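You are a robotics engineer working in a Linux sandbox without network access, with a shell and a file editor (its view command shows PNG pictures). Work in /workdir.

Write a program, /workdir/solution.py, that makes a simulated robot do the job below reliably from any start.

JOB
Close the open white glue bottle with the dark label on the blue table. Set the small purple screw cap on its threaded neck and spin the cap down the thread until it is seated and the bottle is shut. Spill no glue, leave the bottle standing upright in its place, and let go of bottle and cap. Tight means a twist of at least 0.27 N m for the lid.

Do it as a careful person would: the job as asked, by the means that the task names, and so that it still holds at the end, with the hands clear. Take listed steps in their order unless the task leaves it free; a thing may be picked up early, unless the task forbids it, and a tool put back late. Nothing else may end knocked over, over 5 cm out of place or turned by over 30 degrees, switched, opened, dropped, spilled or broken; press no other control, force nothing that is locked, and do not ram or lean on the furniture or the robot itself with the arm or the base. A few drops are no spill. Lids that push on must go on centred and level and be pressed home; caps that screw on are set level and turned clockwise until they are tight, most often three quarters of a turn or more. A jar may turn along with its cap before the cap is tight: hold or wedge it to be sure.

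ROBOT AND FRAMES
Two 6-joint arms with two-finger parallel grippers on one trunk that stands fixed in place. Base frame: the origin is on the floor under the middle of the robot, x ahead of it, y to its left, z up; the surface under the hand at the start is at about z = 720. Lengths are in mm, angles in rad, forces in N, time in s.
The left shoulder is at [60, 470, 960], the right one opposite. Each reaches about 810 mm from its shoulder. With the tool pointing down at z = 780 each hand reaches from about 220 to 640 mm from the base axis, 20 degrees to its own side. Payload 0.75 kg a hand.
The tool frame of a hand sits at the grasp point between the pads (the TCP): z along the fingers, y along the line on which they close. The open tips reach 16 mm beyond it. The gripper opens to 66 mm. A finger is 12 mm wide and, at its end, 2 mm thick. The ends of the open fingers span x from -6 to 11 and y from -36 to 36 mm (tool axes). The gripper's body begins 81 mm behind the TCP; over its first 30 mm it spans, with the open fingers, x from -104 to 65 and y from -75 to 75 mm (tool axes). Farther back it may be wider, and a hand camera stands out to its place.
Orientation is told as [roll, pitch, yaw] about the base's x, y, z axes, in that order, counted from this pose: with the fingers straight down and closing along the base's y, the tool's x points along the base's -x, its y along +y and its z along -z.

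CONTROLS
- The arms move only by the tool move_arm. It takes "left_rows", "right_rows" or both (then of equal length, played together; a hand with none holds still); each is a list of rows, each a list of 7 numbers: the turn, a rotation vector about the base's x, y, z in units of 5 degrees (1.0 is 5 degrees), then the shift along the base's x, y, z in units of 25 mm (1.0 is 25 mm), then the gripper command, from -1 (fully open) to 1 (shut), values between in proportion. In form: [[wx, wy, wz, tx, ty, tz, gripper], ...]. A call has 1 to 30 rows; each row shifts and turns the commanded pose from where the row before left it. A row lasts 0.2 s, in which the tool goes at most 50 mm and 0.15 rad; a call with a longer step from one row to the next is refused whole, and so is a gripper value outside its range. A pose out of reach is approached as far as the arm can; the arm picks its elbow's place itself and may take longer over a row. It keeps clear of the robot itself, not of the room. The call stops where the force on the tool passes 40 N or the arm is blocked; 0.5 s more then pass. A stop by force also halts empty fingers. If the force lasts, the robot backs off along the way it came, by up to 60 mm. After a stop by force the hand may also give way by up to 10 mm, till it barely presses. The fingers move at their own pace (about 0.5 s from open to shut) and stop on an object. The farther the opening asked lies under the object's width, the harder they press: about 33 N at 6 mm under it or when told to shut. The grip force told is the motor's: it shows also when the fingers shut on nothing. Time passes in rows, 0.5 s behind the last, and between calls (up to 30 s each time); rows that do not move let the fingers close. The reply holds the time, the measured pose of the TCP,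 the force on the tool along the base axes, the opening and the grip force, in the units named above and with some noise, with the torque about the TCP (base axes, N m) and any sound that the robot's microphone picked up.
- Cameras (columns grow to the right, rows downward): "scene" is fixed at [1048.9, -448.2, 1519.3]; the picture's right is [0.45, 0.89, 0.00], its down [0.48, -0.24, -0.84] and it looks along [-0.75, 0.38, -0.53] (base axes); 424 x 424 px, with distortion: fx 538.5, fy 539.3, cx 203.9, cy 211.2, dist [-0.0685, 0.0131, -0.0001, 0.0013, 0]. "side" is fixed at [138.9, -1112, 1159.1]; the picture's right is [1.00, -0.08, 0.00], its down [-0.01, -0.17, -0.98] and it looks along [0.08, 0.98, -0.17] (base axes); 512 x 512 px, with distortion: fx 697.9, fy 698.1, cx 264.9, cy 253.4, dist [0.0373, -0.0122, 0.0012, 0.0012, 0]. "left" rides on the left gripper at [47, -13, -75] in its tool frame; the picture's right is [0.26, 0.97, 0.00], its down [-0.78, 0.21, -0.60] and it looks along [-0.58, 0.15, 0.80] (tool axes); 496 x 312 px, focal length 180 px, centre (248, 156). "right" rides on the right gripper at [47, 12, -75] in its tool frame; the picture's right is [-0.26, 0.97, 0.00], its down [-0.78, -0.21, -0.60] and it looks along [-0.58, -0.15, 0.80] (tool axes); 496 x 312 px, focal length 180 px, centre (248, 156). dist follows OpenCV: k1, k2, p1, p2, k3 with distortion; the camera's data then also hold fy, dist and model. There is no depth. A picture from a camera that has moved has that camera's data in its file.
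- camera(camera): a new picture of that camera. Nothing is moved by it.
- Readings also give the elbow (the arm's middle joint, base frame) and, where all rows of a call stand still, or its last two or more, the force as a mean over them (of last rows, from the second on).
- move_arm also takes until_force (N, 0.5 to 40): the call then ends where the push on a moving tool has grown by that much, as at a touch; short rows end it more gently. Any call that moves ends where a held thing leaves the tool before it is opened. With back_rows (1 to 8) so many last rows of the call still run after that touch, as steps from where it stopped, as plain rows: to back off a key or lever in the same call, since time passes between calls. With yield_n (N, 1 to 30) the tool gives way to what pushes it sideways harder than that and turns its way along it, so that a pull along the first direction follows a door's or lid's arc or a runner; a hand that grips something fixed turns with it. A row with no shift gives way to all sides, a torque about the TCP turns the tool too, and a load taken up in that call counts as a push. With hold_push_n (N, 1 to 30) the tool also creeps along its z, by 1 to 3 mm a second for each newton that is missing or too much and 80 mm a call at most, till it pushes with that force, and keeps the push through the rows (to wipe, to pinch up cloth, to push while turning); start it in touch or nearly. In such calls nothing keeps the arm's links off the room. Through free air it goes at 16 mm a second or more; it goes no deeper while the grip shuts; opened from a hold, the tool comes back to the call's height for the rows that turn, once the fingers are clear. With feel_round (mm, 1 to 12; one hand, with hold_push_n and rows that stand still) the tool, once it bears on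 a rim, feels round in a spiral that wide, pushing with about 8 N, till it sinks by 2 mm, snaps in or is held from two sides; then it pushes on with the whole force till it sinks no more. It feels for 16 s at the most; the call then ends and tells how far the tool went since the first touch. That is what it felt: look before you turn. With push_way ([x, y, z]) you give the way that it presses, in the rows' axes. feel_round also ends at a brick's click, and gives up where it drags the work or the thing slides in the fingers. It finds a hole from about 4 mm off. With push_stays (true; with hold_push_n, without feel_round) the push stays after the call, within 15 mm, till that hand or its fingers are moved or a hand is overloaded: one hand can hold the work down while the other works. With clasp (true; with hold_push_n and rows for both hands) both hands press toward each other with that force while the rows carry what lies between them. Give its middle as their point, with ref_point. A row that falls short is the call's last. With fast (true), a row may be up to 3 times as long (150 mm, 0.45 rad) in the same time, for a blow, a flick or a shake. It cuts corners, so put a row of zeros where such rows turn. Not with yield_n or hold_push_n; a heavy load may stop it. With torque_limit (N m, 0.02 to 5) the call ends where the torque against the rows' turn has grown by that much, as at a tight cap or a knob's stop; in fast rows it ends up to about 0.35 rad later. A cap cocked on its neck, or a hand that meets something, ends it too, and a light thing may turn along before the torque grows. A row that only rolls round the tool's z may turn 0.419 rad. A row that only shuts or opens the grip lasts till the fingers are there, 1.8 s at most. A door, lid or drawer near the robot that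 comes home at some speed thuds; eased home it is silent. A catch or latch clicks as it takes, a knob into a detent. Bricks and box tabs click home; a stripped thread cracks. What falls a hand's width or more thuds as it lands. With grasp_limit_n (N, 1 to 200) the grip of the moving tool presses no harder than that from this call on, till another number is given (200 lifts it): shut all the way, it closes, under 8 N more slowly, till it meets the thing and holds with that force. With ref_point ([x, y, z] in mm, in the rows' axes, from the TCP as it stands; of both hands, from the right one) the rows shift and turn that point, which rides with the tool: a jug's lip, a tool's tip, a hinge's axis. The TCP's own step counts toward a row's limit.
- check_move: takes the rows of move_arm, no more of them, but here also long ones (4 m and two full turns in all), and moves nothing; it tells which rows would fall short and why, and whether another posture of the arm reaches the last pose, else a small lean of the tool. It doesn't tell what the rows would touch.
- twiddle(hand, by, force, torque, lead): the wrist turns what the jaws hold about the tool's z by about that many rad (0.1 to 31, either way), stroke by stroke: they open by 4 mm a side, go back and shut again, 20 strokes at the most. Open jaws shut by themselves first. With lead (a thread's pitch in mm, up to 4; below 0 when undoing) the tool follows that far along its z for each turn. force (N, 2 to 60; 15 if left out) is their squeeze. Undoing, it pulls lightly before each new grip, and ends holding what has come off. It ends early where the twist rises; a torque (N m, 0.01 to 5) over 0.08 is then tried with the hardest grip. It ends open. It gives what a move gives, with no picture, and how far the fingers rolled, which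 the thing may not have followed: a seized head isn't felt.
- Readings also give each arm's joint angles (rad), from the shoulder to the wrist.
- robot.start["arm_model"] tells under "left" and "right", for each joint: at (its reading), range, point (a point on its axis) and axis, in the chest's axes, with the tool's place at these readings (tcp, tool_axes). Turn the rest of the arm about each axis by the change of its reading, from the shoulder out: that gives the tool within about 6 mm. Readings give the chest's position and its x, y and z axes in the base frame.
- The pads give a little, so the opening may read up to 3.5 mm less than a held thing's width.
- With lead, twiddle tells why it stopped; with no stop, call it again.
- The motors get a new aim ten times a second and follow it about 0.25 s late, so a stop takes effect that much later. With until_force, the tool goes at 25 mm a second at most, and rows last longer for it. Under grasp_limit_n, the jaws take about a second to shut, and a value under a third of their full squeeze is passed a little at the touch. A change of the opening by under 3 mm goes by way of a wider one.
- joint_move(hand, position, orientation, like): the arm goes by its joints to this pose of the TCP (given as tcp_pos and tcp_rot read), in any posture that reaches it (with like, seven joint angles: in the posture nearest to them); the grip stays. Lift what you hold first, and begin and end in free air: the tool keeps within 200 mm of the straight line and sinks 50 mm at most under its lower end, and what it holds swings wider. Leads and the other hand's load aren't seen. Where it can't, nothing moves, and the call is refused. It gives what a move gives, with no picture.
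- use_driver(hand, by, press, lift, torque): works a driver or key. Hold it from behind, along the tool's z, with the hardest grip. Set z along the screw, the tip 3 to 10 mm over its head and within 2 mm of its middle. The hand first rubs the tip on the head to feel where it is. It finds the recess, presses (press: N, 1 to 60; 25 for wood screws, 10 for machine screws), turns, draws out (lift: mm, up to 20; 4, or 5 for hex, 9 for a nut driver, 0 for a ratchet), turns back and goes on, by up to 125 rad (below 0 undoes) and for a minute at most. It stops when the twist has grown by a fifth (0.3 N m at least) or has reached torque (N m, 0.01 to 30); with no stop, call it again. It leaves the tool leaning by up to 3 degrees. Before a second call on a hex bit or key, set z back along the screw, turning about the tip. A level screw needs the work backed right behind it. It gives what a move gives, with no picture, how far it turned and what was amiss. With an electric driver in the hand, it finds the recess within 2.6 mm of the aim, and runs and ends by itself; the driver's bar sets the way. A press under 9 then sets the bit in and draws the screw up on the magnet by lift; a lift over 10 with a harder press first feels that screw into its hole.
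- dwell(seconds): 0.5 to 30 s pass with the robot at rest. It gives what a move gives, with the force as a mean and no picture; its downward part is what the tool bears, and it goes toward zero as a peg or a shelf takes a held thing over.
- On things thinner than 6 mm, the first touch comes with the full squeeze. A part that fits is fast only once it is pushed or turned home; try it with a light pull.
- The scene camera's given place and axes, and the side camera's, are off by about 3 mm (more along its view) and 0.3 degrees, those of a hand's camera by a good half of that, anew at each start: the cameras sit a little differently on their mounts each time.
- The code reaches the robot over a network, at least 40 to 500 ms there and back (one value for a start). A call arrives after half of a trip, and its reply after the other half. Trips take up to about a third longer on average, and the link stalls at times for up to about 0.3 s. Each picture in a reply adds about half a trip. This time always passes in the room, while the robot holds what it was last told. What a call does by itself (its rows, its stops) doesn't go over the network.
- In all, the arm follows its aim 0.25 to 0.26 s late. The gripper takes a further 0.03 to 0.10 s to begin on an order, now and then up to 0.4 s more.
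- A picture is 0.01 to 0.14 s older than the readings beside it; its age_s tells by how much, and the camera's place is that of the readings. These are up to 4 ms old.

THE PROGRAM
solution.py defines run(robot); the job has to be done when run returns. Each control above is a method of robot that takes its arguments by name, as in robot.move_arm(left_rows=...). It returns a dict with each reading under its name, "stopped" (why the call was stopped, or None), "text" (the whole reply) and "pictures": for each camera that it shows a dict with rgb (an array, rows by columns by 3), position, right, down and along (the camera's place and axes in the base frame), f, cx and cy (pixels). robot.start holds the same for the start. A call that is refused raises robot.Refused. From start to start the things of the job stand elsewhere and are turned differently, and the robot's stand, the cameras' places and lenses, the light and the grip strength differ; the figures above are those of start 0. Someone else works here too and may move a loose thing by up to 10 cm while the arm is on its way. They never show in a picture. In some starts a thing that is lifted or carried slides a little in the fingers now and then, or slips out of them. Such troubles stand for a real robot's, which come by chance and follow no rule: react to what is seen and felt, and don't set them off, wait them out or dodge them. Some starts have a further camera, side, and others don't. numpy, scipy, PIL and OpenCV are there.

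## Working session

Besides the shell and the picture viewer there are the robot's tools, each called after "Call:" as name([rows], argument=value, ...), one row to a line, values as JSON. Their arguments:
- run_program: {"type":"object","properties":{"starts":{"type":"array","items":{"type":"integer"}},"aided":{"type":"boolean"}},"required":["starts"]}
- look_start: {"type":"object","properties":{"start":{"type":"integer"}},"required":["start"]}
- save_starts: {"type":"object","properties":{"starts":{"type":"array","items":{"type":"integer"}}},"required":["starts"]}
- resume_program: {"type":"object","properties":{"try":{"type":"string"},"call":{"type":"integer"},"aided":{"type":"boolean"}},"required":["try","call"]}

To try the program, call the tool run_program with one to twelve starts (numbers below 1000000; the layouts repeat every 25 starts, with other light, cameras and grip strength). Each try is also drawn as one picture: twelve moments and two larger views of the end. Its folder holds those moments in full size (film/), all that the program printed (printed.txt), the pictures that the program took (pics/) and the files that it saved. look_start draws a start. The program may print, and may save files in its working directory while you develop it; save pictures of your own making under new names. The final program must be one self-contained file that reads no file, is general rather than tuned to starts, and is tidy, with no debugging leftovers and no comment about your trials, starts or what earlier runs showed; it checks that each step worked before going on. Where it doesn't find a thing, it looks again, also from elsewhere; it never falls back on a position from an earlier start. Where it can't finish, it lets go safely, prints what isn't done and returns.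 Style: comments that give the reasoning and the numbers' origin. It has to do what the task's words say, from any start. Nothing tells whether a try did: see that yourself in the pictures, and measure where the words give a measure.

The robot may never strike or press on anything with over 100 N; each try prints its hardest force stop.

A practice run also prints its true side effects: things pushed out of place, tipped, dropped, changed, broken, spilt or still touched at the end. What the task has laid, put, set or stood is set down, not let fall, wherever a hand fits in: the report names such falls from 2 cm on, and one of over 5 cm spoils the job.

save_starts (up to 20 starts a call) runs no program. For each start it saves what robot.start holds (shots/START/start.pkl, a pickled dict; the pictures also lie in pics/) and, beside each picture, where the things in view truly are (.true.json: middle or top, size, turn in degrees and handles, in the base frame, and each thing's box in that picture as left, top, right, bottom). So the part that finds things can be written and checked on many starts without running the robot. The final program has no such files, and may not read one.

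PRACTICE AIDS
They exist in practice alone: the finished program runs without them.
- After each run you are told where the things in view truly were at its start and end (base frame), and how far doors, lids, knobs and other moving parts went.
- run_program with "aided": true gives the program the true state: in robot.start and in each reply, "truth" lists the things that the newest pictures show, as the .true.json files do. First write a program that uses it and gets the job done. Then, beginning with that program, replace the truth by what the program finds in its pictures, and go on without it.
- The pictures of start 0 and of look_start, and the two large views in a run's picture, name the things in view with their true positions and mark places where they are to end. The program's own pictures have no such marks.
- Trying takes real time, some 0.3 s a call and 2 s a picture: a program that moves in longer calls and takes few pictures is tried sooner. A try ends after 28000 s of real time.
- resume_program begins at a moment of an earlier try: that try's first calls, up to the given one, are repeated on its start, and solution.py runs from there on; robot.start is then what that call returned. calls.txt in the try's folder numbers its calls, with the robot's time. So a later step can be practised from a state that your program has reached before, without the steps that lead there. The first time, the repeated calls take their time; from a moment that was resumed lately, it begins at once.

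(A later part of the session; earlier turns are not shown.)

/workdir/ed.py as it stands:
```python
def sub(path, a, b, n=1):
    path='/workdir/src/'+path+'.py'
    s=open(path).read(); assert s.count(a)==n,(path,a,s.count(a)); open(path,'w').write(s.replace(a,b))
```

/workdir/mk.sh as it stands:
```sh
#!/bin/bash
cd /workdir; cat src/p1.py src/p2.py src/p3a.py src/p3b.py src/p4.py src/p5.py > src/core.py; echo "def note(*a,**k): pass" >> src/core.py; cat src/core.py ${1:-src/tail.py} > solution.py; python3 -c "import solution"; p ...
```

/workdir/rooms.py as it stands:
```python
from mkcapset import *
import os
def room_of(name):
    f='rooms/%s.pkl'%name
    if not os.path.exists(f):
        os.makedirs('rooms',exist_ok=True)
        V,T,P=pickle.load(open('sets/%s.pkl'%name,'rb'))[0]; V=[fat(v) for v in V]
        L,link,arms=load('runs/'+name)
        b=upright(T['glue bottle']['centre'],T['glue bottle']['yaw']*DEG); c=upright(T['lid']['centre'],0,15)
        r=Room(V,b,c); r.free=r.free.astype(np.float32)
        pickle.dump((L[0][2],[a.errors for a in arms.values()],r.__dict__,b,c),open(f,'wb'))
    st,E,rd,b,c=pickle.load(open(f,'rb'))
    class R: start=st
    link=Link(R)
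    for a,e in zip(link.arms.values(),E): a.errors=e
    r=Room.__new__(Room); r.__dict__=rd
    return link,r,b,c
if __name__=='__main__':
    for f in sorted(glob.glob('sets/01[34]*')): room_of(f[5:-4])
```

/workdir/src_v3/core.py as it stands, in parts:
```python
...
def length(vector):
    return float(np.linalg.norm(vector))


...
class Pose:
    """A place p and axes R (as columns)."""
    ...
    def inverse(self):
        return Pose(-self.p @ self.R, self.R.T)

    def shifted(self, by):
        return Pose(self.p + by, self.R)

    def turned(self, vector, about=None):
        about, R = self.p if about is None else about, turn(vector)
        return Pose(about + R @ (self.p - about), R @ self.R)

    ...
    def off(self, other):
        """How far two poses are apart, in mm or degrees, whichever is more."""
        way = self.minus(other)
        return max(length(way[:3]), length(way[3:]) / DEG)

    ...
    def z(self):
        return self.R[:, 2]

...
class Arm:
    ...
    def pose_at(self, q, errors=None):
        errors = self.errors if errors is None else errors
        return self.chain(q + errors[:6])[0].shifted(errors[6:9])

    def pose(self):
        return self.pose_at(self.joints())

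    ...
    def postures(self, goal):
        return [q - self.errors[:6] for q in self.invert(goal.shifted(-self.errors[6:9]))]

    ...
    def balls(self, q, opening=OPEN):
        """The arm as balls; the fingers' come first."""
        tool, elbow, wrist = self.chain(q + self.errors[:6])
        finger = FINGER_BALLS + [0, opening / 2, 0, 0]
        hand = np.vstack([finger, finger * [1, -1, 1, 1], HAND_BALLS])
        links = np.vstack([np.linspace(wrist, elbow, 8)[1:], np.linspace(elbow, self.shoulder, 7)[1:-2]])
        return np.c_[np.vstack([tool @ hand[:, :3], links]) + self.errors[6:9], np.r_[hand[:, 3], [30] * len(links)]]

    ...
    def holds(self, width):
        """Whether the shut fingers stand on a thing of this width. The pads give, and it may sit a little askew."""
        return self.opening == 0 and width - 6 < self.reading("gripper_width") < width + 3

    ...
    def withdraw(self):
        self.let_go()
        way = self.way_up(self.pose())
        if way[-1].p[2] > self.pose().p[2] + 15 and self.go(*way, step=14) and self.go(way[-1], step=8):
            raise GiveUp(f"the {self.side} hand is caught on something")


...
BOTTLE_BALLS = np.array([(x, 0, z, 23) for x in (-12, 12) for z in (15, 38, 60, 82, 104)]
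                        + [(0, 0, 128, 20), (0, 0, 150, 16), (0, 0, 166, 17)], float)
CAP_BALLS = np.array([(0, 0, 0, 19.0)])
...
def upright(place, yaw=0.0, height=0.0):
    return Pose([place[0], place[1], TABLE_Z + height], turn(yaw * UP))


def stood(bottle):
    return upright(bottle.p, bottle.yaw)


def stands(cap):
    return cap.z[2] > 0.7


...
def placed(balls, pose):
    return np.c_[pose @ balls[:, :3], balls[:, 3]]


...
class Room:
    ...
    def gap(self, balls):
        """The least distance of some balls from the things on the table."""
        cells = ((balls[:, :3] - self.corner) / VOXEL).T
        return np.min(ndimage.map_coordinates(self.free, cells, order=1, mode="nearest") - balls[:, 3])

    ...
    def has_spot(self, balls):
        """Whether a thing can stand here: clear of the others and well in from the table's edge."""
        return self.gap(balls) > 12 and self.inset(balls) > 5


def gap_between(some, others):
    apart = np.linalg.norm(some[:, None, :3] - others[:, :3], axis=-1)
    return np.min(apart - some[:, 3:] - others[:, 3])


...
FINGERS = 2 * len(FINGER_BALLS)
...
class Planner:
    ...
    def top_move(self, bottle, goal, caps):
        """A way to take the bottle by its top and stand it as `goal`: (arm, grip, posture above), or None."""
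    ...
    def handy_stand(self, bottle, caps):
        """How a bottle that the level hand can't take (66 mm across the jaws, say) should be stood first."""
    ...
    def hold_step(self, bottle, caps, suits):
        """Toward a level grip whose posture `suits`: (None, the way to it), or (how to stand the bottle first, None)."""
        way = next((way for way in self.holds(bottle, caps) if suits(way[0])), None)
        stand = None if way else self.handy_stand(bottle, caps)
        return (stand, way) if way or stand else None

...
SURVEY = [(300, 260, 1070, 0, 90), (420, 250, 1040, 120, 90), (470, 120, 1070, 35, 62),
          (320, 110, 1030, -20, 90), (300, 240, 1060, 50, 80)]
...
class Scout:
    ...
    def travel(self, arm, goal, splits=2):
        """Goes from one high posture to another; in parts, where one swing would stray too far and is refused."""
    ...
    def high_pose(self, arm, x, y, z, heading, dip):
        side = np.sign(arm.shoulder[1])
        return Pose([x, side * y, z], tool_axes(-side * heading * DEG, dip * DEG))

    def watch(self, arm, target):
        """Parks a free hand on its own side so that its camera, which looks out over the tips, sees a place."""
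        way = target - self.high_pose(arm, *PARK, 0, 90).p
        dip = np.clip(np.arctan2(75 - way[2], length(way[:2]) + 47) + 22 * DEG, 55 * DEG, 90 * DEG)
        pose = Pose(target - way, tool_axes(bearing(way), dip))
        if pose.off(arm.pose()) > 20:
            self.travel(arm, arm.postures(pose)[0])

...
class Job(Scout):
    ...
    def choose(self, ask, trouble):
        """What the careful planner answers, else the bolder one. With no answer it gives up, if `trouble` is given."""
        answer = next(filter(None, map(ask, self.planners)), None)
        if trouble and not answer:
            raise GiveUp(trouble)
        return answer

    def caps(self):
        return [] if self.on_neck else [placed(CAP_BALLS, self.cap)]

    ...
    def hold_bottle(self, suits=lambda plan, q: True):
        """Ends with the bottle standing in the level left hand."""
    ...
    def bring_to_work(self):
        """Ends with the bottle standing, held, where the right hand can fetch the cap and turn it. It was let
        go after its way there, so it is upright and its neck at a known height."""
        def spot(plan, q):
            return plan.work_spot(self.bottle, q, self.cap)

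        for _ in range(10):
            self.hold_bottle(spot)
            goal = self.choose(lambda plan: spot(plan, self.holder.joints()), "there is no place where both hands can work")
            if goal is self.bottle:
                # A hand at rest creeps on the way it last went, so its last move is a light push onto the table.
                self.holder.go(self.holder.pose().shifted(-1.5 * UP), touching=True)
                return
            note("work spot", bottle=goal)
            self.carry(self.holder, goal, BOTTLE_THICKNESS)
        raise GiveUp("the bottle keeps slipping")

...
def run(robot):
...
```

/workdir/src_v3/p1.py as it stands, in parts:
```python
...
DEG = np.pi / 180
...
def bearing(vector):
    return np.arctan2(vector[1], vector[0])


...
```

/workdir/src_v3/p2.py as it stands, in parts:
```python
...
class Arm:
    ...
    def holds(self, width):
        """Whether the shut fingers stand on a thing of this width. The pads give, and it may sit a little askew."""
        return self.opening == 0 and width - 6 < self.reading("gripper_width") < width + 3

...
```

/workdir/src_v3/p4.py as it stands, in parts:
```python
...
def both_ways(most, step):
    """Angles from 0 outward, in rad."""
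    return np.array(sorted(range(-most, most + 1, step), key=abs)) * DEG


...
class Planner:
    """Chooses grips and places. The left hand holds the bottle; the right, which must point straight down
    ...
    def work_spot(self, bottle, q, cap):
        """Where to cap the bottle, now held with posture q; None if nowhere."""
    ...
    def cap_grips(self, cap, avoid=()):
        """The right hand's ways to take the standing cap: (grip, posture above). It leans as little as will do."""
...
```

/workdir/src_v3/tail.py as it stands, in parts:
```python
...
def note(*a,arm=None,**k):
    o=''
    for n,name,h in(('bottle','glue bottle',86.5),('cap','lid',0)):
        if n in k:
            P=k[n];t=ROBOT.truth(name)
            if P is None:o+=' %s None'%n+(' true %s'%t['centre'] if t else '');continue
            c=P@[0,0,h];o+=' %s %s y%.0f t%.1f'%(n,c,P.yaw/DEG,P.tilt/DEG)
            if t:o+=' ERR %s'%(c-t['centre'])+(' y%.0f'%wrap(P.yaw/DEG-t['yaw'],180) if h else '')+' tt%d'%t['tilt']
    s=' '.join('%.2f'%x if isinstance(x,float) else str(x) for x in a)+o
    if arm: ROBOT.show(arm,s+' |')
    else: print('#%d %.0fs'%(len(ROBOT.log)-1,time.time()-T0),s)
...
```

```bash
cd /workdir; cat > an18.py <<'E'
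from rooms import *
name=sys.argv[1]
link,room,b,c=room_of(name); H,T=link.arms.values()
P=[Planner(H,T,room,k) for k in (1,.5)]
print(room.near_edge,H.hand)
for bx,by in ((290,215),(450,150)):
    out=bearing(np.array([bx,by])-H.shoulder[:2])
    b=next(b for b in (upright((bx,by),out+s) for s in both_ways(80,10)) if P[0].holds(b,[]))
    q=P[0].holds(b,[])[0][0]
    print('bottle',bx,by,b.yaw/DEG); ys=range(100,-241,-30); print('    ',*['%5d'%y for y in ys])
    for x in range(230,561,30):
        row=[]
        for y in ys:
            cap=upright((x,y),0,15); t=time.time()
            if not any(P[0].cap_grips(cap)): row.append('    -'); continue
            r='.' if P[0].work_spot(b,q,cap) else 'b' if P[1].work_spot(b,q,cap) else 'X'
            row.append('%s%4.0f'%(r,time.time()-t))
        print('%4d'%x,*row,flush=True)
E
(timeout 550 python3 an18.py 013_start0 > a0.txt &  timeout 550 python3 an18.py 014_start14 > a1.txt; wait); cat a0.txt a1.txt
```

```text
148.0 199.7132694639993
bottle 290 215 -77.93960176803303
       100    70    40    10   -20   -50   -80  -110  -140  -170  -200  -230
 230     - b   6 b   6 b   5 b   4 .   1 .   1 .   0 .   0 .   0 .   0 .   0
 260 b   3 b   4 b   4 b   4 b   4 b   3 .   0 .   0 .   0 .   0 .   0 .   0
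 290 b   2 b   3 .   1 b   5 b   4 b   2 .   0 .   0 .   0 .   0 .   0 .   0
 320 X   3 b   3 X   6 X   7 X   5 .   0 .   0 .   0 .   0 .   0 .   0 .   0
 350 X   2 X   4 b   4 b   3 .   0 .   0 .   0 .   0 .   0 .   0 .   0 .   0
 380 X   2 .   1 .   1 .   0 .   0 .   0 .   0 .   0 .   0 .   0 .   0 .   0
 410     - .   1 .   0 .   0 .   0 .   0 .   0 .   0 .   0 .   0 .   0 .   0
 440     -     - .   0 .   0 .   0 .   0 .   0 .   0 .   0 .   0 .   0 .   0
 470     -     -     - .   0 .   0 .   0 .   0 .   0 .   0 .   0 .   0 .   0
 500     -     -     - .   0 .   0 .   0 .   0 .   0 .   0 .   0 .   0 .   0
 530     -     -     -     - .   0 .   0 .   0 .   0 .   0 .   0 .   0 .   0
 560     -     -     -     -     - .   0 .   0 .   0 .   0 .   0 .   0 .   0
bottle 450 150 -39.36053603850604
       100    70    40    10   -20   -50   -80  -110  -140  -170  -200  -230
 230     - b   4 b   5 b   4 b   4 .   1 .   1 .   0 .   0 .   0 .   0 .   0
 260 b   2 b   3 b   4 b   4 b   3 b   3 .   1 .   0 .   0 .   0 .   0 .   0
 290 b   2 b   2 .   0 b   4 b   3 b   2 .   0 .   0 .   0 .   0 .   0 .   0
 320 X   3 b   2 X   6 X   7 X   5 .   0 .   0 .   0 .   0 .   0 .   0 .   0
 350 b   2 b   3 b   4 b   6 .   0 .   0 .   0 .   0 .   0 .   0 .   0 .   0
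 380 X   2 .   1 .   1 .   0 .   0 .   0 .   0 .   0 .   0 .   0 .   0 .   0
 410     - X   2 .   1 .   0 .   0 .   0 .   0 .   0 .   0 .   0 .   0 .   0
 440     -     - .   1 .   0 .   0 .   0 .   0 .   0 .   0 .   0 .   0 .   0
 470     -     -     - .   0 .   0 .   0 .   0 .   0 .   0 .   0 .   0 .   0
 500     -     -     - .   0 .   0 .   0 .   0 .   0 .   0 .   0 .   0 .   0
 530     -     -     -     - .   0 .   0 .   0 .   0 .   0 .   0 .   0 .   0
 560     -     -     -     -     - .   0 .   0 .   0 .   0 .   0 .   0 .   0
156.0 199.81126094392175
bottle 290 215 -97.93960176803303
       100    70    40    10   -20   -50   -80  -110  -140  -170  -200  -230
 230     -     - b   6 b   5 b   4 b   3 .   1 .   1 .   0     -     -     -
 260 X   3 b   4 b   6 b   6 b   5 X   5 b   2 .   0 .   0 .   0     -     -
 290 X   2 X   4 X   6 X   6 X   5 X   4 .   0 .   0 .   0 .   0 .   0 .   0
 320 X   2 X   3 X   4 X   5 X   4 X   2 .   0 .   0 .   0 .   0 .   0 .   0
 350 X   2 X   3 X   4 X   5 X   4 .   0 .   0 .   0 .   0 .   0 .   0 .   0
 380     - b   2 b   3 b   2 .   0 .   0 .   0 .   0 .   0 .   0 .   0 .   0
 410     - b   1 b   1 .   0 .   0 .   0 .   0 .   0 .   0 .   0 .   0 .   0
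 440     -     - b   1 .   0 .   0 .   0 .   0 .   0 .   0 .   0 .   0 .   0
 470     -     -     - .   0 .   0 .   0 .   0 .   0 .   0 .   0 .   0 .   0
 500     -     -     -     - .   0 .   0 .   0 .   0 .   0 .   0 .   0 .   0
 530     -     -     -     -     - .   0 .   0 .   0 .   0 .   0 .   0 .   0
 560     -     -     -     -     -     - .   0 .   0 .   0 .   0 .   0 .   0
bottle 450 150 -39.36053603850604
       100    70    40    10   -20   -50   -80  -110  -140  -170  -200  -230
 230     -     - b   4 b   4 b   3 b   3 .   1 .   0 .   0     -     -     -
 260 X   3 b   3 b   4 b   5 b   4 X   5 b   2 .   0 .   0 .   0     -     -
 290 X   2 X   4 X   6 X   6 X   5 X   3 .   1 .   0 .   0 .   0 .   0 .   0
 320 X   2 X   3 X   4 X   5 X   4 X   2 .   0 .   0 .   0 .   0 .   0 .   0
 350 b   1 b   2 X   4 X   5 X   4 .   0 .   0 .   0 .   0 .   0 .   0 .   0
 380     - b   2 b   3 b   3 .   0 .   0 .   0 .   0 .   0 .   0 .   0 .   0
 410     - X   2 b   2 .   0 .   0 .   0 .   0 .   0 .   0 .   0 .   0 .   0
 440     -     - X   2 .   0 .   0 .   0 .   0 .   0 .   0 .   0 .   0 .   0
 470     -     -     - .   0 .   0 .   0 .   0 .   0 .   0 .   0 .   0 .   0
 500     -     -     -     - .   0 .   0 .   0 .   0 .   0 .   0 .   0 .   0
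 530     -     -     -     -     - .   0 .   0 .   0 .   0 .   0 .   0 .   0
 560     -     -     -     -     -     - .   0 .   0 .   0 .   0 .   0 .   0
```

```bash
cd /workdir; python3 - <<'E'
from ed import sub
sub('p1','from functools import partial\nfrom itertools import chain, product','from itertools import chain, islice, product')
sub('p4','''    def handy_stand(self, bottle, caps):
        """How a bottle that the level hand can't take (66 mm across the jaws, say) should be stood first."""''','''    def handy_stands(self, bottle, caps):
        """How a bottle that the level hand can't take (66 mm across the jaws, say) could be stood first."""''')
sub('p4','''self.top_move(bottle, goal, caps):
                    return goal
        return None
''','''self.top_move(bottle, goal, caps):
                    yield goal
                    break
''')
sub('p4','''    def hold_step(self, bottle, caps, suits):
        """Toward a level grip whose posture `suits`: (None, the way to it), or (how to stand the bottle first, None)."""
        way = next((way for way in self.holds(bottle, caps) if suits(way[0])), None)
        stand = None if way else self.handy_stand(bottle, caps)
        return (stand, way) if way or stand else None
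''','''    def hold_step(self, bottle, caps, cap=None):
        """Toward a level grip, and with `cap` one that leads on to a work spot: (None, the way to the grip),
        or (how to stand the bottle first, None), or None."""
        def way_to(stand):
            return next((way for way in self.holds(stand, caps) if not cap or self.work_spot(stand, way[0], cap)), None)

        way = way_to(bottle)
        stand = None if way else next(filter(way_to, islice(self.handy_stands(bottle, caps), 3)), None)
        return (stand, way) if way or stand else None
''')
sub('p4','''        spots.sort(key=lambda spot: length(spot - cap.p))''','''        spots.sort(key=lambda spot: (spot[1] > CAP_SIDE, length(spot - cap.p)))''')
sub('p4','''CAP_OPENING = 52.0
''','''CAP_OPENING = 52.0
CAP_SIDE = -85.0            # a cap at a lesser y is clear of the patch where both arms' reaches meet
''')
sub('p5','''    def hold_bottle(self, suits=lambda plan, q: True):
        """Ends with the bottle standing in the level left hand."""''','''    def hold_bottle(self, cap=None):
        """Ends with the bottle standing in the level left hand; with `cap`, in a grip fit for working with that."""''')
sub('p5','self.caps(), partial(suits, plan)),','self.caps(), cap),')
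sub('p5','''        def spot(plan, q):
            return plan.work_spot(self.bottle, q, self.cap)

        for _ in range(10):
            self.hold_bottle(spot)
            goal = self.choose(lambda plan: spot(plan, self.holder.joints()), "there is no place where both hands can work")
''','''        for _ in range(10):
            self.hold_bottle(self.cap)
            goal = self.choose(lambda plan: plan.work_spot(self.bottle, self.holder.joints(), self.cap),
                               "there is no place where both hands can work")
''')
sub('p5','''        """Ends with the cap standing on its rim in the right hand's reach. One that fell is tipped and moved."""
        for _ in range(8):
            if stands(self.cap) and any(self.planners[0].cap_grips(self.cap)):
                return
''','''        """Ends with the cap standing on its rim, in the right hand's reach and out of the bottle's way.
        One that fell or was put elsewhere is tipped and moved."""
        plan = self.planners[0]
        for _ in range(8):
            if (stands(self.cap) and any(plan.cap_grips(self.cap))
                    and (self.cap.p[1] < CAP_SIDE or plan.hold_step(self.bottle, self.caps(), self.cap))):
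                return
''')
E
./mk.sh
cat > kin.py <<'E'
"""Kinematic stand-in: perfect arms and eyes, to exercise the planning logic."""
from rooms import *
import core
class World:
    def __init__(s,name,rng,move,verbose=False):
        s.link,s.room,s.b,s.c=room_of(name); s.rng=rng; s.move=dict(move); s.held={}; s.log=[]; s.on=False; s.home=s.b; s.hits={}; s.verbose=verbose
        s.q={a.side:a.joints() for a in s.link.arms.values()}; s.w={k:66. for k in s.q}
    def say(s,t):
        s.log.append(t)
        if s.verbose: print('   ',t,flush=True)
    def shove(s,what):
        d=s.move.pop(what,None)
        if d is None: return
        for _ in range(100):
            a=s.rng.uniform(0,7); v=s.rng.uniform(30,d)*np.array([np.cos(a),np.sin(a),0])
            b,c=(s.b.shifted(v),s.c) if what[0]=='b' else (s.b,s.c.shifted(v))
            if what=='fall':
                c=upright(s.b.p+v,0,15); k=s.rng.integers(3); c=c.turned(k*np.pi/2*np.array([np.cos(a*9),np.sin(a*9),0]))
            B,C=placed(BOTTLE_BALLS,b),placed(CAP_BALLS,c); X=B if what[0]=='b' else C
            if gap_between(B,C)>10 and s.room.has_spot(X) and all(gap_between(X,a.balls(s.q[a.side]))>0 for a in s.link.arms.values()): break
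        s.b,s.c=b,c
        if what[0]=='b': s.home=b
        s.say('%s->%s'%(what,(b if what[0]=='b' else c).p[:2].round())+(' z%.0f'%c.z[2] if what=='fall' else ''))
    def put(s,arm,q):
        s.q[arm.side]=np.array(q); P=arm.pose_at(q)
        if arm.side in s.held:
            k,G=s.held[arm.side]; setattr(s,k,P@G)
            if k=='c' and P.p[2]>930 and 'fall' in s.move: s.held.pop(arm.side); s.w[arm.side]=0; s.shove('fall')
        if s.on: s.c=s.b@Pose([0,0,163],np.eye(3))
        A=arm.balls(q,s.w[arm.side]); o=[a for a in s.link.arms.values() if a is not arm][0]
        for k,g in dict(room=s.room.gap(A),arms=gap_between(A,o.balls(s.q[o.side],s.w[o.side])),bottle=gap_between(A[FINGERS:],placed(BOTTLE_BALLS,s.b)),cap=gap_between(A[FINGERS:],placed(CAP_BALLS,s.c))+5).items():
            if g<0: s.hits[k]=round(min(g,s.hits.get(k,0)))
def trial(name,seed,move,verbose=False):
    W=World(name,np.random.default_rng(seed),move,verbose)
    class A(Arm):
        def joints(a): return W.q[a.side]
        def reading(a,n): return W.w[a.side] if n=='gripper_width' else [0,0,.1]
        def follow(a,path,touching=False):
            for q in path: W.put(a,q)
            a.aim=a.joints()
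        def swing(a,q): a.follow(np.linspace(a.joints(),q,12))
        def grip(a,opening,force=200):
            a.opening=opening; P=a.pose(); l=W.b.inverse()@P.p
            if opening:
                k=W.held.pop(a.side,[0])[0]; W.w[a.side]=opening
                if k=='b': W.b=stood(W.b)
                if k=='c':
                    W.on=W.c.p[2]>850
                    if not W.on: W.c=Pose([*W.c.p[:2],735],W.c.R); W.say('cap put %s z%.0f by %s'%(W.c.p[:2].round(),W.c.z[2],a.side[0]))
            elif length(P.p-W.c.p)<15 and not W.on: W.held[a.side]=('c',P.inverse()@W.c); W.w[a.side]=28.5
            elif length(l[:2])<15: W.held[a.side]=('b',P.inverse()@W.b); W.w[a.side]=40 if l[2]<130 else 28.5 if W.on else 23
            else: W.w[a.side]=0
    class J(Job):
        def views(j): return []
        def survey(j):
            W.shove('b0'); W.shove('c0')
            for a in j.arms.values(): W.q[a.side]=a.postures(j.high_pose(a,*SURVEY[-1]))[0]
            j.bottle,j.cap=W.b,W.c; return W.room
        def screw(j): j.turner.withdraw(); j.tight=W.on
        def grip_cap(j,*a): W.shove('c1'); return Job.grip_cap(j,*a)
        def grip_bottle(j,*a): W.shove('b1'); return Job.grip_bottle(j,*a)
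        def see_neck(j,v): return W.b
    A.look=lambda a: None
    core.confirm_bottle=lambda v,g,*a,**k:(W.b,1) if W.b.off(g)<20 else (None,0)
    core.confirm_cap=lambda v,g,*a,**k:(W.c,1) if length(W.c.p-g.p)<15 else (None,0)
    core.read_cap=lambda v,p:(W.c,1) if length(W.c.p-p)<15 else (None,0)
    core.find_bottle=lambda v:W.b; core.find_cap=lambda v:W.c
    def note(*a,**k):
        if a[0] in('by top','work spot'): W.say('%s %s y%.0f'%(' '.join(a),k['bottle'].p[:2].round(),k['bottle'].yaw/DEG))
    core.note=note
    for a in W.link.arms.values(): a.__class__=A
    core.Link=lambda robot: W.link
    W.link.robot.Refused=type('Refused',(Exception,),{})
    core.Job=J; core.print=W.say; t=time.time(); core.run(W.link.robot)
    ok=W.on and W.b.off(W.home)<15
    print('OK  ' if ok else 'FAIL',name[4:],seed,'%.0fs'%(time.time()-t),W.hits or '','; '.join(W.log[:-1]),flush=True)
if __name__=='__main__':
    names=[f[6:-4] for f in sorted(glob.glob('rooms/*'))]
    kind=sys.argv[1]; a,b=map(int,sys.argv[2:4])
    for seed in range(a,b): trial(names[seed%len(names)],seed,{kind:180 if kind=='fall' else 100},len(sys.argv)>4)
E
export OMP_NUM_THREADS=1 OPENBLAS_NUM_THREADS=1; (timeout 550 python3 kin.py none 0 18 > a0.txt &  timeout 550 python3 kin.py b1 0 18 > a1.txt; wait); cat a0.txt a1.txt
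```

```text
OK   start0 0 0s {'arms': -44} by top right [324. -25.] y88; by top right [324. -25.] y37
OK   start1 1 0s  work spot [340. -60.] y-62
OK   start2 2 0s  by top left [329. 148.] y-70; work spot [320. -40.] y-63; by top left [329. 148.] y6
OK   start3 3 0s  by top left [395. 142.] y136; work spot [280. -20.] y84; by top left [395. 142.] y-178
OK   start4 4 0s  by top left [500. 130.] y172; work spot [320. -40.] y117; by top left [500. 130.] y-145
OK   start5 5 0s {'arms': -26} by top left [313.  -1.] y88; by top left [313.  -1.] y22
OK   start11 6 1s  by top left [507.   4.] y-16; work spot [320. -40.] y-63; by top right [548. -25.] y-8
OK   start12 7 0s {'arms': -19} by top right [322. -21.] y108; by top right [322. -21.] y-177
OK   start13 8 0s  by top left [318. 165.] y110; work spot [280. -20.] y84; by top left [318. 165.] y148
OK   start14 9 5s  work spot [280. -20.] y-111
OK   start15 10 0s {'arms': -15} by top left [322.   1.] y109; by top left [322.   1.] y-180
OK   start16 11 0s  by top left [302. 111.] y104; work spot [240.   0.] y66; by top left [302. 111.] y141
OK   start17 12 0s  by top left [448. 200.] y-65; work spot [320. -40.] y-63; by top left [448. 200.] y-118
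OK   start18 13 0s  work spot [280. -20.] y84
OK   start6 14 0s  by top left [294.  99.] y92; work spot [280. -20.] y84; by top left [294.  99.] y121
OK   start7 15 0s  work spot [260. -20.] y67
OK   start8 16 0s  by top left [491. 107.] y110; work spot [320. -40.] y117; by top left [491. 107.] y51
OK   start9 17 0s {'arms': -13} 
OK   start0 0 1s  by top right [324. -25.] y88; b1->[312. -72.]; by top right [312. -72.] y85; work spot [260. -20.] y67; by top right [312. -72.] y37
OK   start1 1 0s  b1->[376.  58.]; by top left [376.  58.] y-53; work spot [320. -40.] y-63; by top left [376.  58.] y10
OK   start2 2 1s  by top left [329. 148.] y-70; b1->[316. 197.]; by top left [316. 197.] y-77; work spot [320. -40.] y-63; by top left [316. 197.] y6
OK   start3 3 0s  by top left [395. 142.] y136; b1->[433. 168.]; work spot [280. -20.] y84
OK   start4 4 1s  by top left [500. 130.] y172; b1->[562. 151.]; by top left [562. 151.] y178; work spot [320. -40.] y117; by top left [562. 151.] y-145
OK   start5 5 0s {'arms': -10} by top left [313.  -1.] y88; b1->[382. -53.]; by top right [382. -53.] y-48; by top right [382. -53.] y22
OK   start11 6 0s  by top left [507.   4.] y-16; b1->[500.   5.]; work spot [320. -40.] y-63
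OK   start12 7 0s {'arms': -15} by top right [322. -21.] y108; b1->[ 291. -109.]; by top right [ 291. -109.] y-98; by top right [ 291. -109.] y-177
OK   start13 8 0s  by top left [318. 165.] y110; b1->[253. 240.]; by top left [287. 203.] y90; work spot [280. -20.] y84; by top left [253. 240.] y148
OK   start14 9 5s  b1->[507. 169.]; by top left [507. 169.] y-4; work spot [280. -20.] y-111; by top left [507. 169.] y39
OK   start15 10 0s  by top left [322.   1.] y109; b1->[363.  19.]; by top left [363.  19.] y124; work spot [320. -40.] y117; by top left [363.  19.] y-180
OK   start16 11 0s  by top left [302. 111.] y104; b1->[342. 162.]; by top left [342. 162.] y113; work spot [240.   0.] y66; by top left [342. 162.] y141
OK   start17 12 5s  by top left [448. 200.] y-65; b1->[430. 295.]; by top left [430. 295.] y-175; work spot [320. -40.] y117; by top left [430. 295.] y-118
OK   start18 13 0s  b1->[405.  95.]; work spot [280. -20.] y84
OK   start6 14 0s  by top left [294.  99.] y92; b1->[343.  74.]; work spot [280. -20.] y84
OK   start7 15 0s  b1->[310.  89.]; work spot [260. -20.] y67
OK   start8 16 1s  by top left [491. 107.] y110; b1->[450.  63.]; by top left [450.  63.] y104; work spot [320. -40.] y117; by top left [450.  63.] y51
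OK   start9 17 0s  b1->[402. -80.]; work spot [320. -80.] y-65
```

```bash
cd /workdir; python3 - <<'E'
import re
s=open('kin.py').read()
s=s.replace("            if g<0: s.hits[k]=round(min(g,s.hits.get(k,0)))","""            if g<0:
                import inspect; k+=':'+arm.side[0]+':'+'<'.join([f.function for f in inspect.stack(0) if f.function not in('put','follow','go','run','trial','<module>')][:3]); s.hits[k]=round(min(g,s.hits.get(k,0)))""")
open('kin.py','w').write(s)
E
export OMP_NUM_THREADS=1 OPENBLAS_NUM_THREADS=1; (timeout 550 python3 kin.py none 0 18 > a0.txt &  timeout 550 python3 kin.py b1 0 144 > a1.txt; wait); cat a0.txt a1.txt | grep -E "FAIL|\{" | cut -c1-260; wc -l a1.txt
```

```text
OK   start0 0 0s {'arms:l:withdraw<stand_bottle<put_back': -44, 'arms:l:swing<travel<watch': -34} by top right [324. -25.] y88; by top right [324. -25.] y37
OK   start5 5 0s {'arms:l:withdraw<stand_bottle<put_back': -26, 'arms:r:swing<travel<watch': -21} by top left [313.  -1.] y88; by top left [313.  -1.] y22
OK   start12 7 0s {'arms:l:withdraw<stand_bottle<put_back': -14, 'arms:l:swing<travel<watch': -19} by top right [322. -21.] y108; by top right [322. -21.] y-177
OK   start15 10 0s {'arms:l:withdraw<stand_bottle<put_back': -15, 'arms:r:swing<travel<watch': -15} by top left [322.   1.] y109; by top left [322.   1.] y-180
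OK   start9 17 0s {'arms:l:withdraw<stand_bottle<put_back': -13, 'arms:l:swing<travel<watch': -7} 
OK   start5 5 0s {'arms:l:withdraw<stand_bottle<put_back': -7, 'arms:l:swing<travel<watch': -10} by top left [313.  -1.] y88; b1->[382. -53.]; by top right [382. -53.] y-48; by top right [382. -53.] y22
OK   start12 7 0s {'arms:l:withdraw<stand_bottle<put_back': -15, 'arms:l:swing<travel<watch': -15} by top right [322. -21.] y108; b1->[ 291. -109.]; by top right [ 291. -109.] y-98; by top right [ 291. -109.] y-177
OK   start0 18 0s {'arms:l:withdraw<stand_bottle<put_back': -19, 'arms:l:swing<travel<watch': -16} by top right [324. -25.] y88; b1->[249.   2.]
OK   start5 23 0s {'arms:l:withdraw<stand_bottle<put_back': -13, 'arms:l:swing<travel<watch': -11} by top left [313.  -1.] y88; b1->[324. -75.]; by top right [324. -75.] y86; by top right [324. -75.] y22
OK   start17 30 5s {'room:l:swing<travel<grip_bottle': -3} by top left [448. 200.] y-65; b1->[443. 260.]; by top left [443. 260.] y-59; work spot [320. -40.] y-63; by top left [443. 260.] y-118
OK   start9 35 0s {'arms:l:withdraw<stand_bottle<put_back': -18, 'arms:l:swing<travel<watch': -14} b1->[319. -22.]
OK   start12 43 0s {'arms:l:withdraw<stand_bottle<put_back': -14, 'arms:l:swing<travel<watch': -16} by top right [322. -21.] y108; b1->[317. -54.]; by top right [317. -54.] y106; by top right [317. -54.] y-177
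OK   start9 53 0s {'arms:l:withdraw<stand_bottle<put_back': -23, 'arms:l:swing<travel<watch': -19} b1->[298.   5.]
OK   start5 59 0s {'arms:l:withdraw<stand_bottle<put_back': -44, 'arms:l:swing<travel<watch': -34} by top left [313.  -1.] y88; b1->[264. -74.]; by top right [264. -74.] y71; by top right [264. -74.] y22
OK   start12 61 0s {'arms:l:withdraw<stand_bottle<put_back': -13, 'arms:l:swing<travel<watch': -13} by top right [322. -21.] y108; b1->[ 321. -101.]; by top right [ 321. -101.] y105; by top right [ 321. -101.] y-177
OK   start0 72 0s {'arms:l:withdraw<stand_bottle<put_back': -12, 'arms:l:swing<travel<watch': -12} by top right [324. -25.] y88; b1->[352. -37.]; by top right [352. -37.] y90; by top right [352. -37.] y37
OK   start5 77 0s {'arms:l:withdraw<stand_bottle<put_back': -13, 'arms:l:swing<travel<watch': -9} by top left [313.  -1.] y88; b1->[362. -49.]; by top right [362. -49.] y-60; by top right [362. -49.] y22
OK   start9 89 0s {'arms:l:withdraw<stand_bottle<put_back': -9, 'arms:l:swing<travel<watch': -9} b1->[ 310. -130.]
OK   start0 90 0s {'arms:l:withdraw<stand_bottle<put_back': -20, 'arms:l:swing<travel<watch': -20} by top right [324. -25.] y88; b1->[257.  15.]
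OK   start5 95 0s {'arms:l:withdraw<stand_bottle<put_back': -36, 'arms:r:swing<travel<watch': -29} by top left [313.  -1.] y88; b1->[238. -58.]; by top right [276. -25.] y84; by top left [238. -58.] y22
OK   start12 97 0s {'arms:l:withdraw<stand_bottle<put_back': -13, 'arms:l:swing<travel<watch': -13} by top right [322. -21.] y108; b1->[322. -81.]; by top right [322. -81.] y105; by top right [322. -81.] y-177
OK   start0 108 0s {'arms:l:withdraw<stand_bottle<put_back': -24, 'arms:l:swing<travel<watch': -24} by top right [324. -25.] y88; b1->[395. -46.]; by top right [395. -46.] y93; by top right [395. -46.] y37
OK   start12 115 0s {'arms:l:withdraw<stand_bottle<put_back': -8, 'arms:l:swing<travel<watch': -9} by top right [322. -21.] y108; b1->[337. -92.]; by top right [337. -92.] y116; by top right [337. -92.] y-177
OK   start9 125 0s {'arms:l:withdraw<stand_bottle<put_back': -15, 'arms:l:swing<travel<watch': -14} b1->[324. -48.]
OK   start5 131 0s {'arms:l:withdraw<stand_bottle<put_back': -29, 'arms:l:swing<travel<watch': -23} by top left [313.  -1.] y88; b1->[300. -72.]; by top right [300. -72.] y84; by top right [300. -72.] y22
OK   start9 143 0s {'arms:l:withdraw<stand_bottle<put_back': -15, 'arms:l:swing<travel<watch': -14} b1->[293. -94.]
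144 a1.txt
```

```bash
cd /workdir; python3 - <<'E'
from ed import sub
sub('p5','''        """Parks a free hand on its own side so that its camera, which looks out over the tips, sees a place."""
''','''        """Frees a hand and parks it on its own side so that its camera, which looks out over the tips, sees a place."""
        arm.withdraw()
''')
sub('p5','''        for arm in self.arms.values():
            arm.withdraw()
            self.watch(arm, self.bottle.p)
''','''        for arm in (self.turner, self.holder):      # the upper hand must go first
            self.watch(arm, self.bottle.p)
''')
sub('p5','''        for arm in self.arms.values():
            arm.withdraw()
            self.travel(arm, arm.postures(self.high_pose(arm, *stations[0]))[0])
''','''        for arm in (self.turner, self.holder):
            arm.withdraw()
            self.travel(arm, arm.postures(self.high_pose(arm, *stations[0]))[0])
''')
sub('p5','''        self.turner.withdraw()
        self.watch(self.turner, upright(''','''        self.watch(self.turner, upright(''')
sub('p5','''            arm.withdraw()
            self.watch(arm, self.cap.p)
''','''            self.watch(arm, self.cap.p)
''')
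sub('p5','''                self.turner.withdraw()
                self.hold_bottle()
''','''                self.watch(self.turner, self.bottle.p)
                self.hold_bottle()
''')
sub('p5','''        self.turner.withdraw()
        if self.taken_from:
            self.stand_bottle''','''        if self.taken_from:
            self.watch(self.turner, self.taken_from.p)
            self.stand_bottle''')
E
./mk.sh
export OMP_NUM_THREADS=1 OPENBLAS_NUM_THREADS=1; (timeout 550 python3 kin.py c1 0 180 > a0.txt &  timeout 550 python3 kin.py b1 0 360 > a1.txt; wait); cat a0.txt a1.txt | grep -E "FAIL|\{" | cut -c1-300; wc -l a0.txt a1.txt
```

```text
OK   start17 30 5s {'room:l:swing<travel<grip_bottle': -3} by top left [448. 200.] y-65; b1->[443. 260.]; by top left [443. 260.] y-59; work spot [320. -40.] y-63; by top left [443. 260.] y-118
  180 a0.txt
  360 a1.txt
  540 total
```

```bash
cd /workdir; grep "cap put" a0.txt | cut -c1-280 | head -12; grep -c "cap put" a0.txt;  export OMP_NUM_THREADS=1 OPENBLAS_NUM_THREADS=1; (timeout 550 python3 kin.py fall 0 100 > a0.txt & (timeout 100 python3 kin.py c0 0 90; timeout 450 python3 kin.py fall 100 200) > a1.txt; wait); cat a0.txt a1.txt | grep -E "FAIL|\{" | cut -c1-400; wc -l a0.txt a1.txt
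```

```text
OK   start13 8 22s  by top left [318. 165.] y110; work spot [280. -20.] y84; c1->[345.   5.]; cap put [ 340. -100.] z1 by r; work spot [260.  20.] y69; by top left [318. 165.] y148
OK   start17 12 8s  by top left [448. 200.] y-65; work spot [320. -40.] y-63; c1->[442.  75.]; cap put [340. -20.] z1 by l; cap put [ 340. -100.] z1 by r; work spot [280.   0.] y-95; by top left [448. 200.] y-118
OK   start17 66 1s  by top left [448. 200.] y-65; work spot [320. -40.] y-63; c1->[537.  -6.]; cap put [ 420. -100.] z1 by l; work spot [300. -20.] y-79; by top left [448. 200.] y-118
OK   start17 102 1s  by top left [448. 200.] y-65; work spot [320. -40.] y-63; c1->[491.  44.]; cap put [ 340. -100.] z1 by l; work spot [280.   0.] y-95; by top left [448. 200.] y-118
OK   start4 112 1s  by top left [500. 130.] y172; work spot [320. -40.] y117; c1->[521.  -5.]; cap put [420. -60.] z1 by l; work spot [300.   0.] y102; by top left [500. 130.] y-145
OK   start17 174 1s  by top left [448. 200.] y-65; work spot [320. -40.] y-63; c1->[547.  -6.]; cap put [ 420. -100.] z1 by l; work spot [300. -20.] y-79; by top left [448. 200.] y-118
6
FAIL start13 44 7s  by top left [318. 165.] y110; work spot [280. -20.] y84; fall->[325.  32.] z0; Could not go on: the cap is where no hand can get at it.; Could not go on: neither hand can turn the bottle where it stands.
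FAIL start16 83 0s  by top left [302. 111.] y104; work spot [240.   0.] y66; fall->[195.  68.] z0; Could not go on: the cap is where no hand can get at it.; by top left [302. 111.] y141
FAIL start2 92 8s  by top left [329. 148.] y-70; work spot [320. -40.] y-63; fall->[349.  13.] z-1; Could not go on: the cap is where no hand can get at it.; Could not go on: neither hand can turn the bottle where it stands.
FAIL start15 136 6s  by top left [322.   1.] y109; fall->[373. 143.] z1; Could not go on: the cap is where no hand can get at it.; by top left [322.   1.] y-180
FAIL start15 172 6s  by top left [322.   1.] y109; fall->[384. 157.] z1; Could not go on: the cap is where no hand can get at it.; by top left [322.   1.] y-180
  100 a0.txt
  174 a1.txt
  274 total
```

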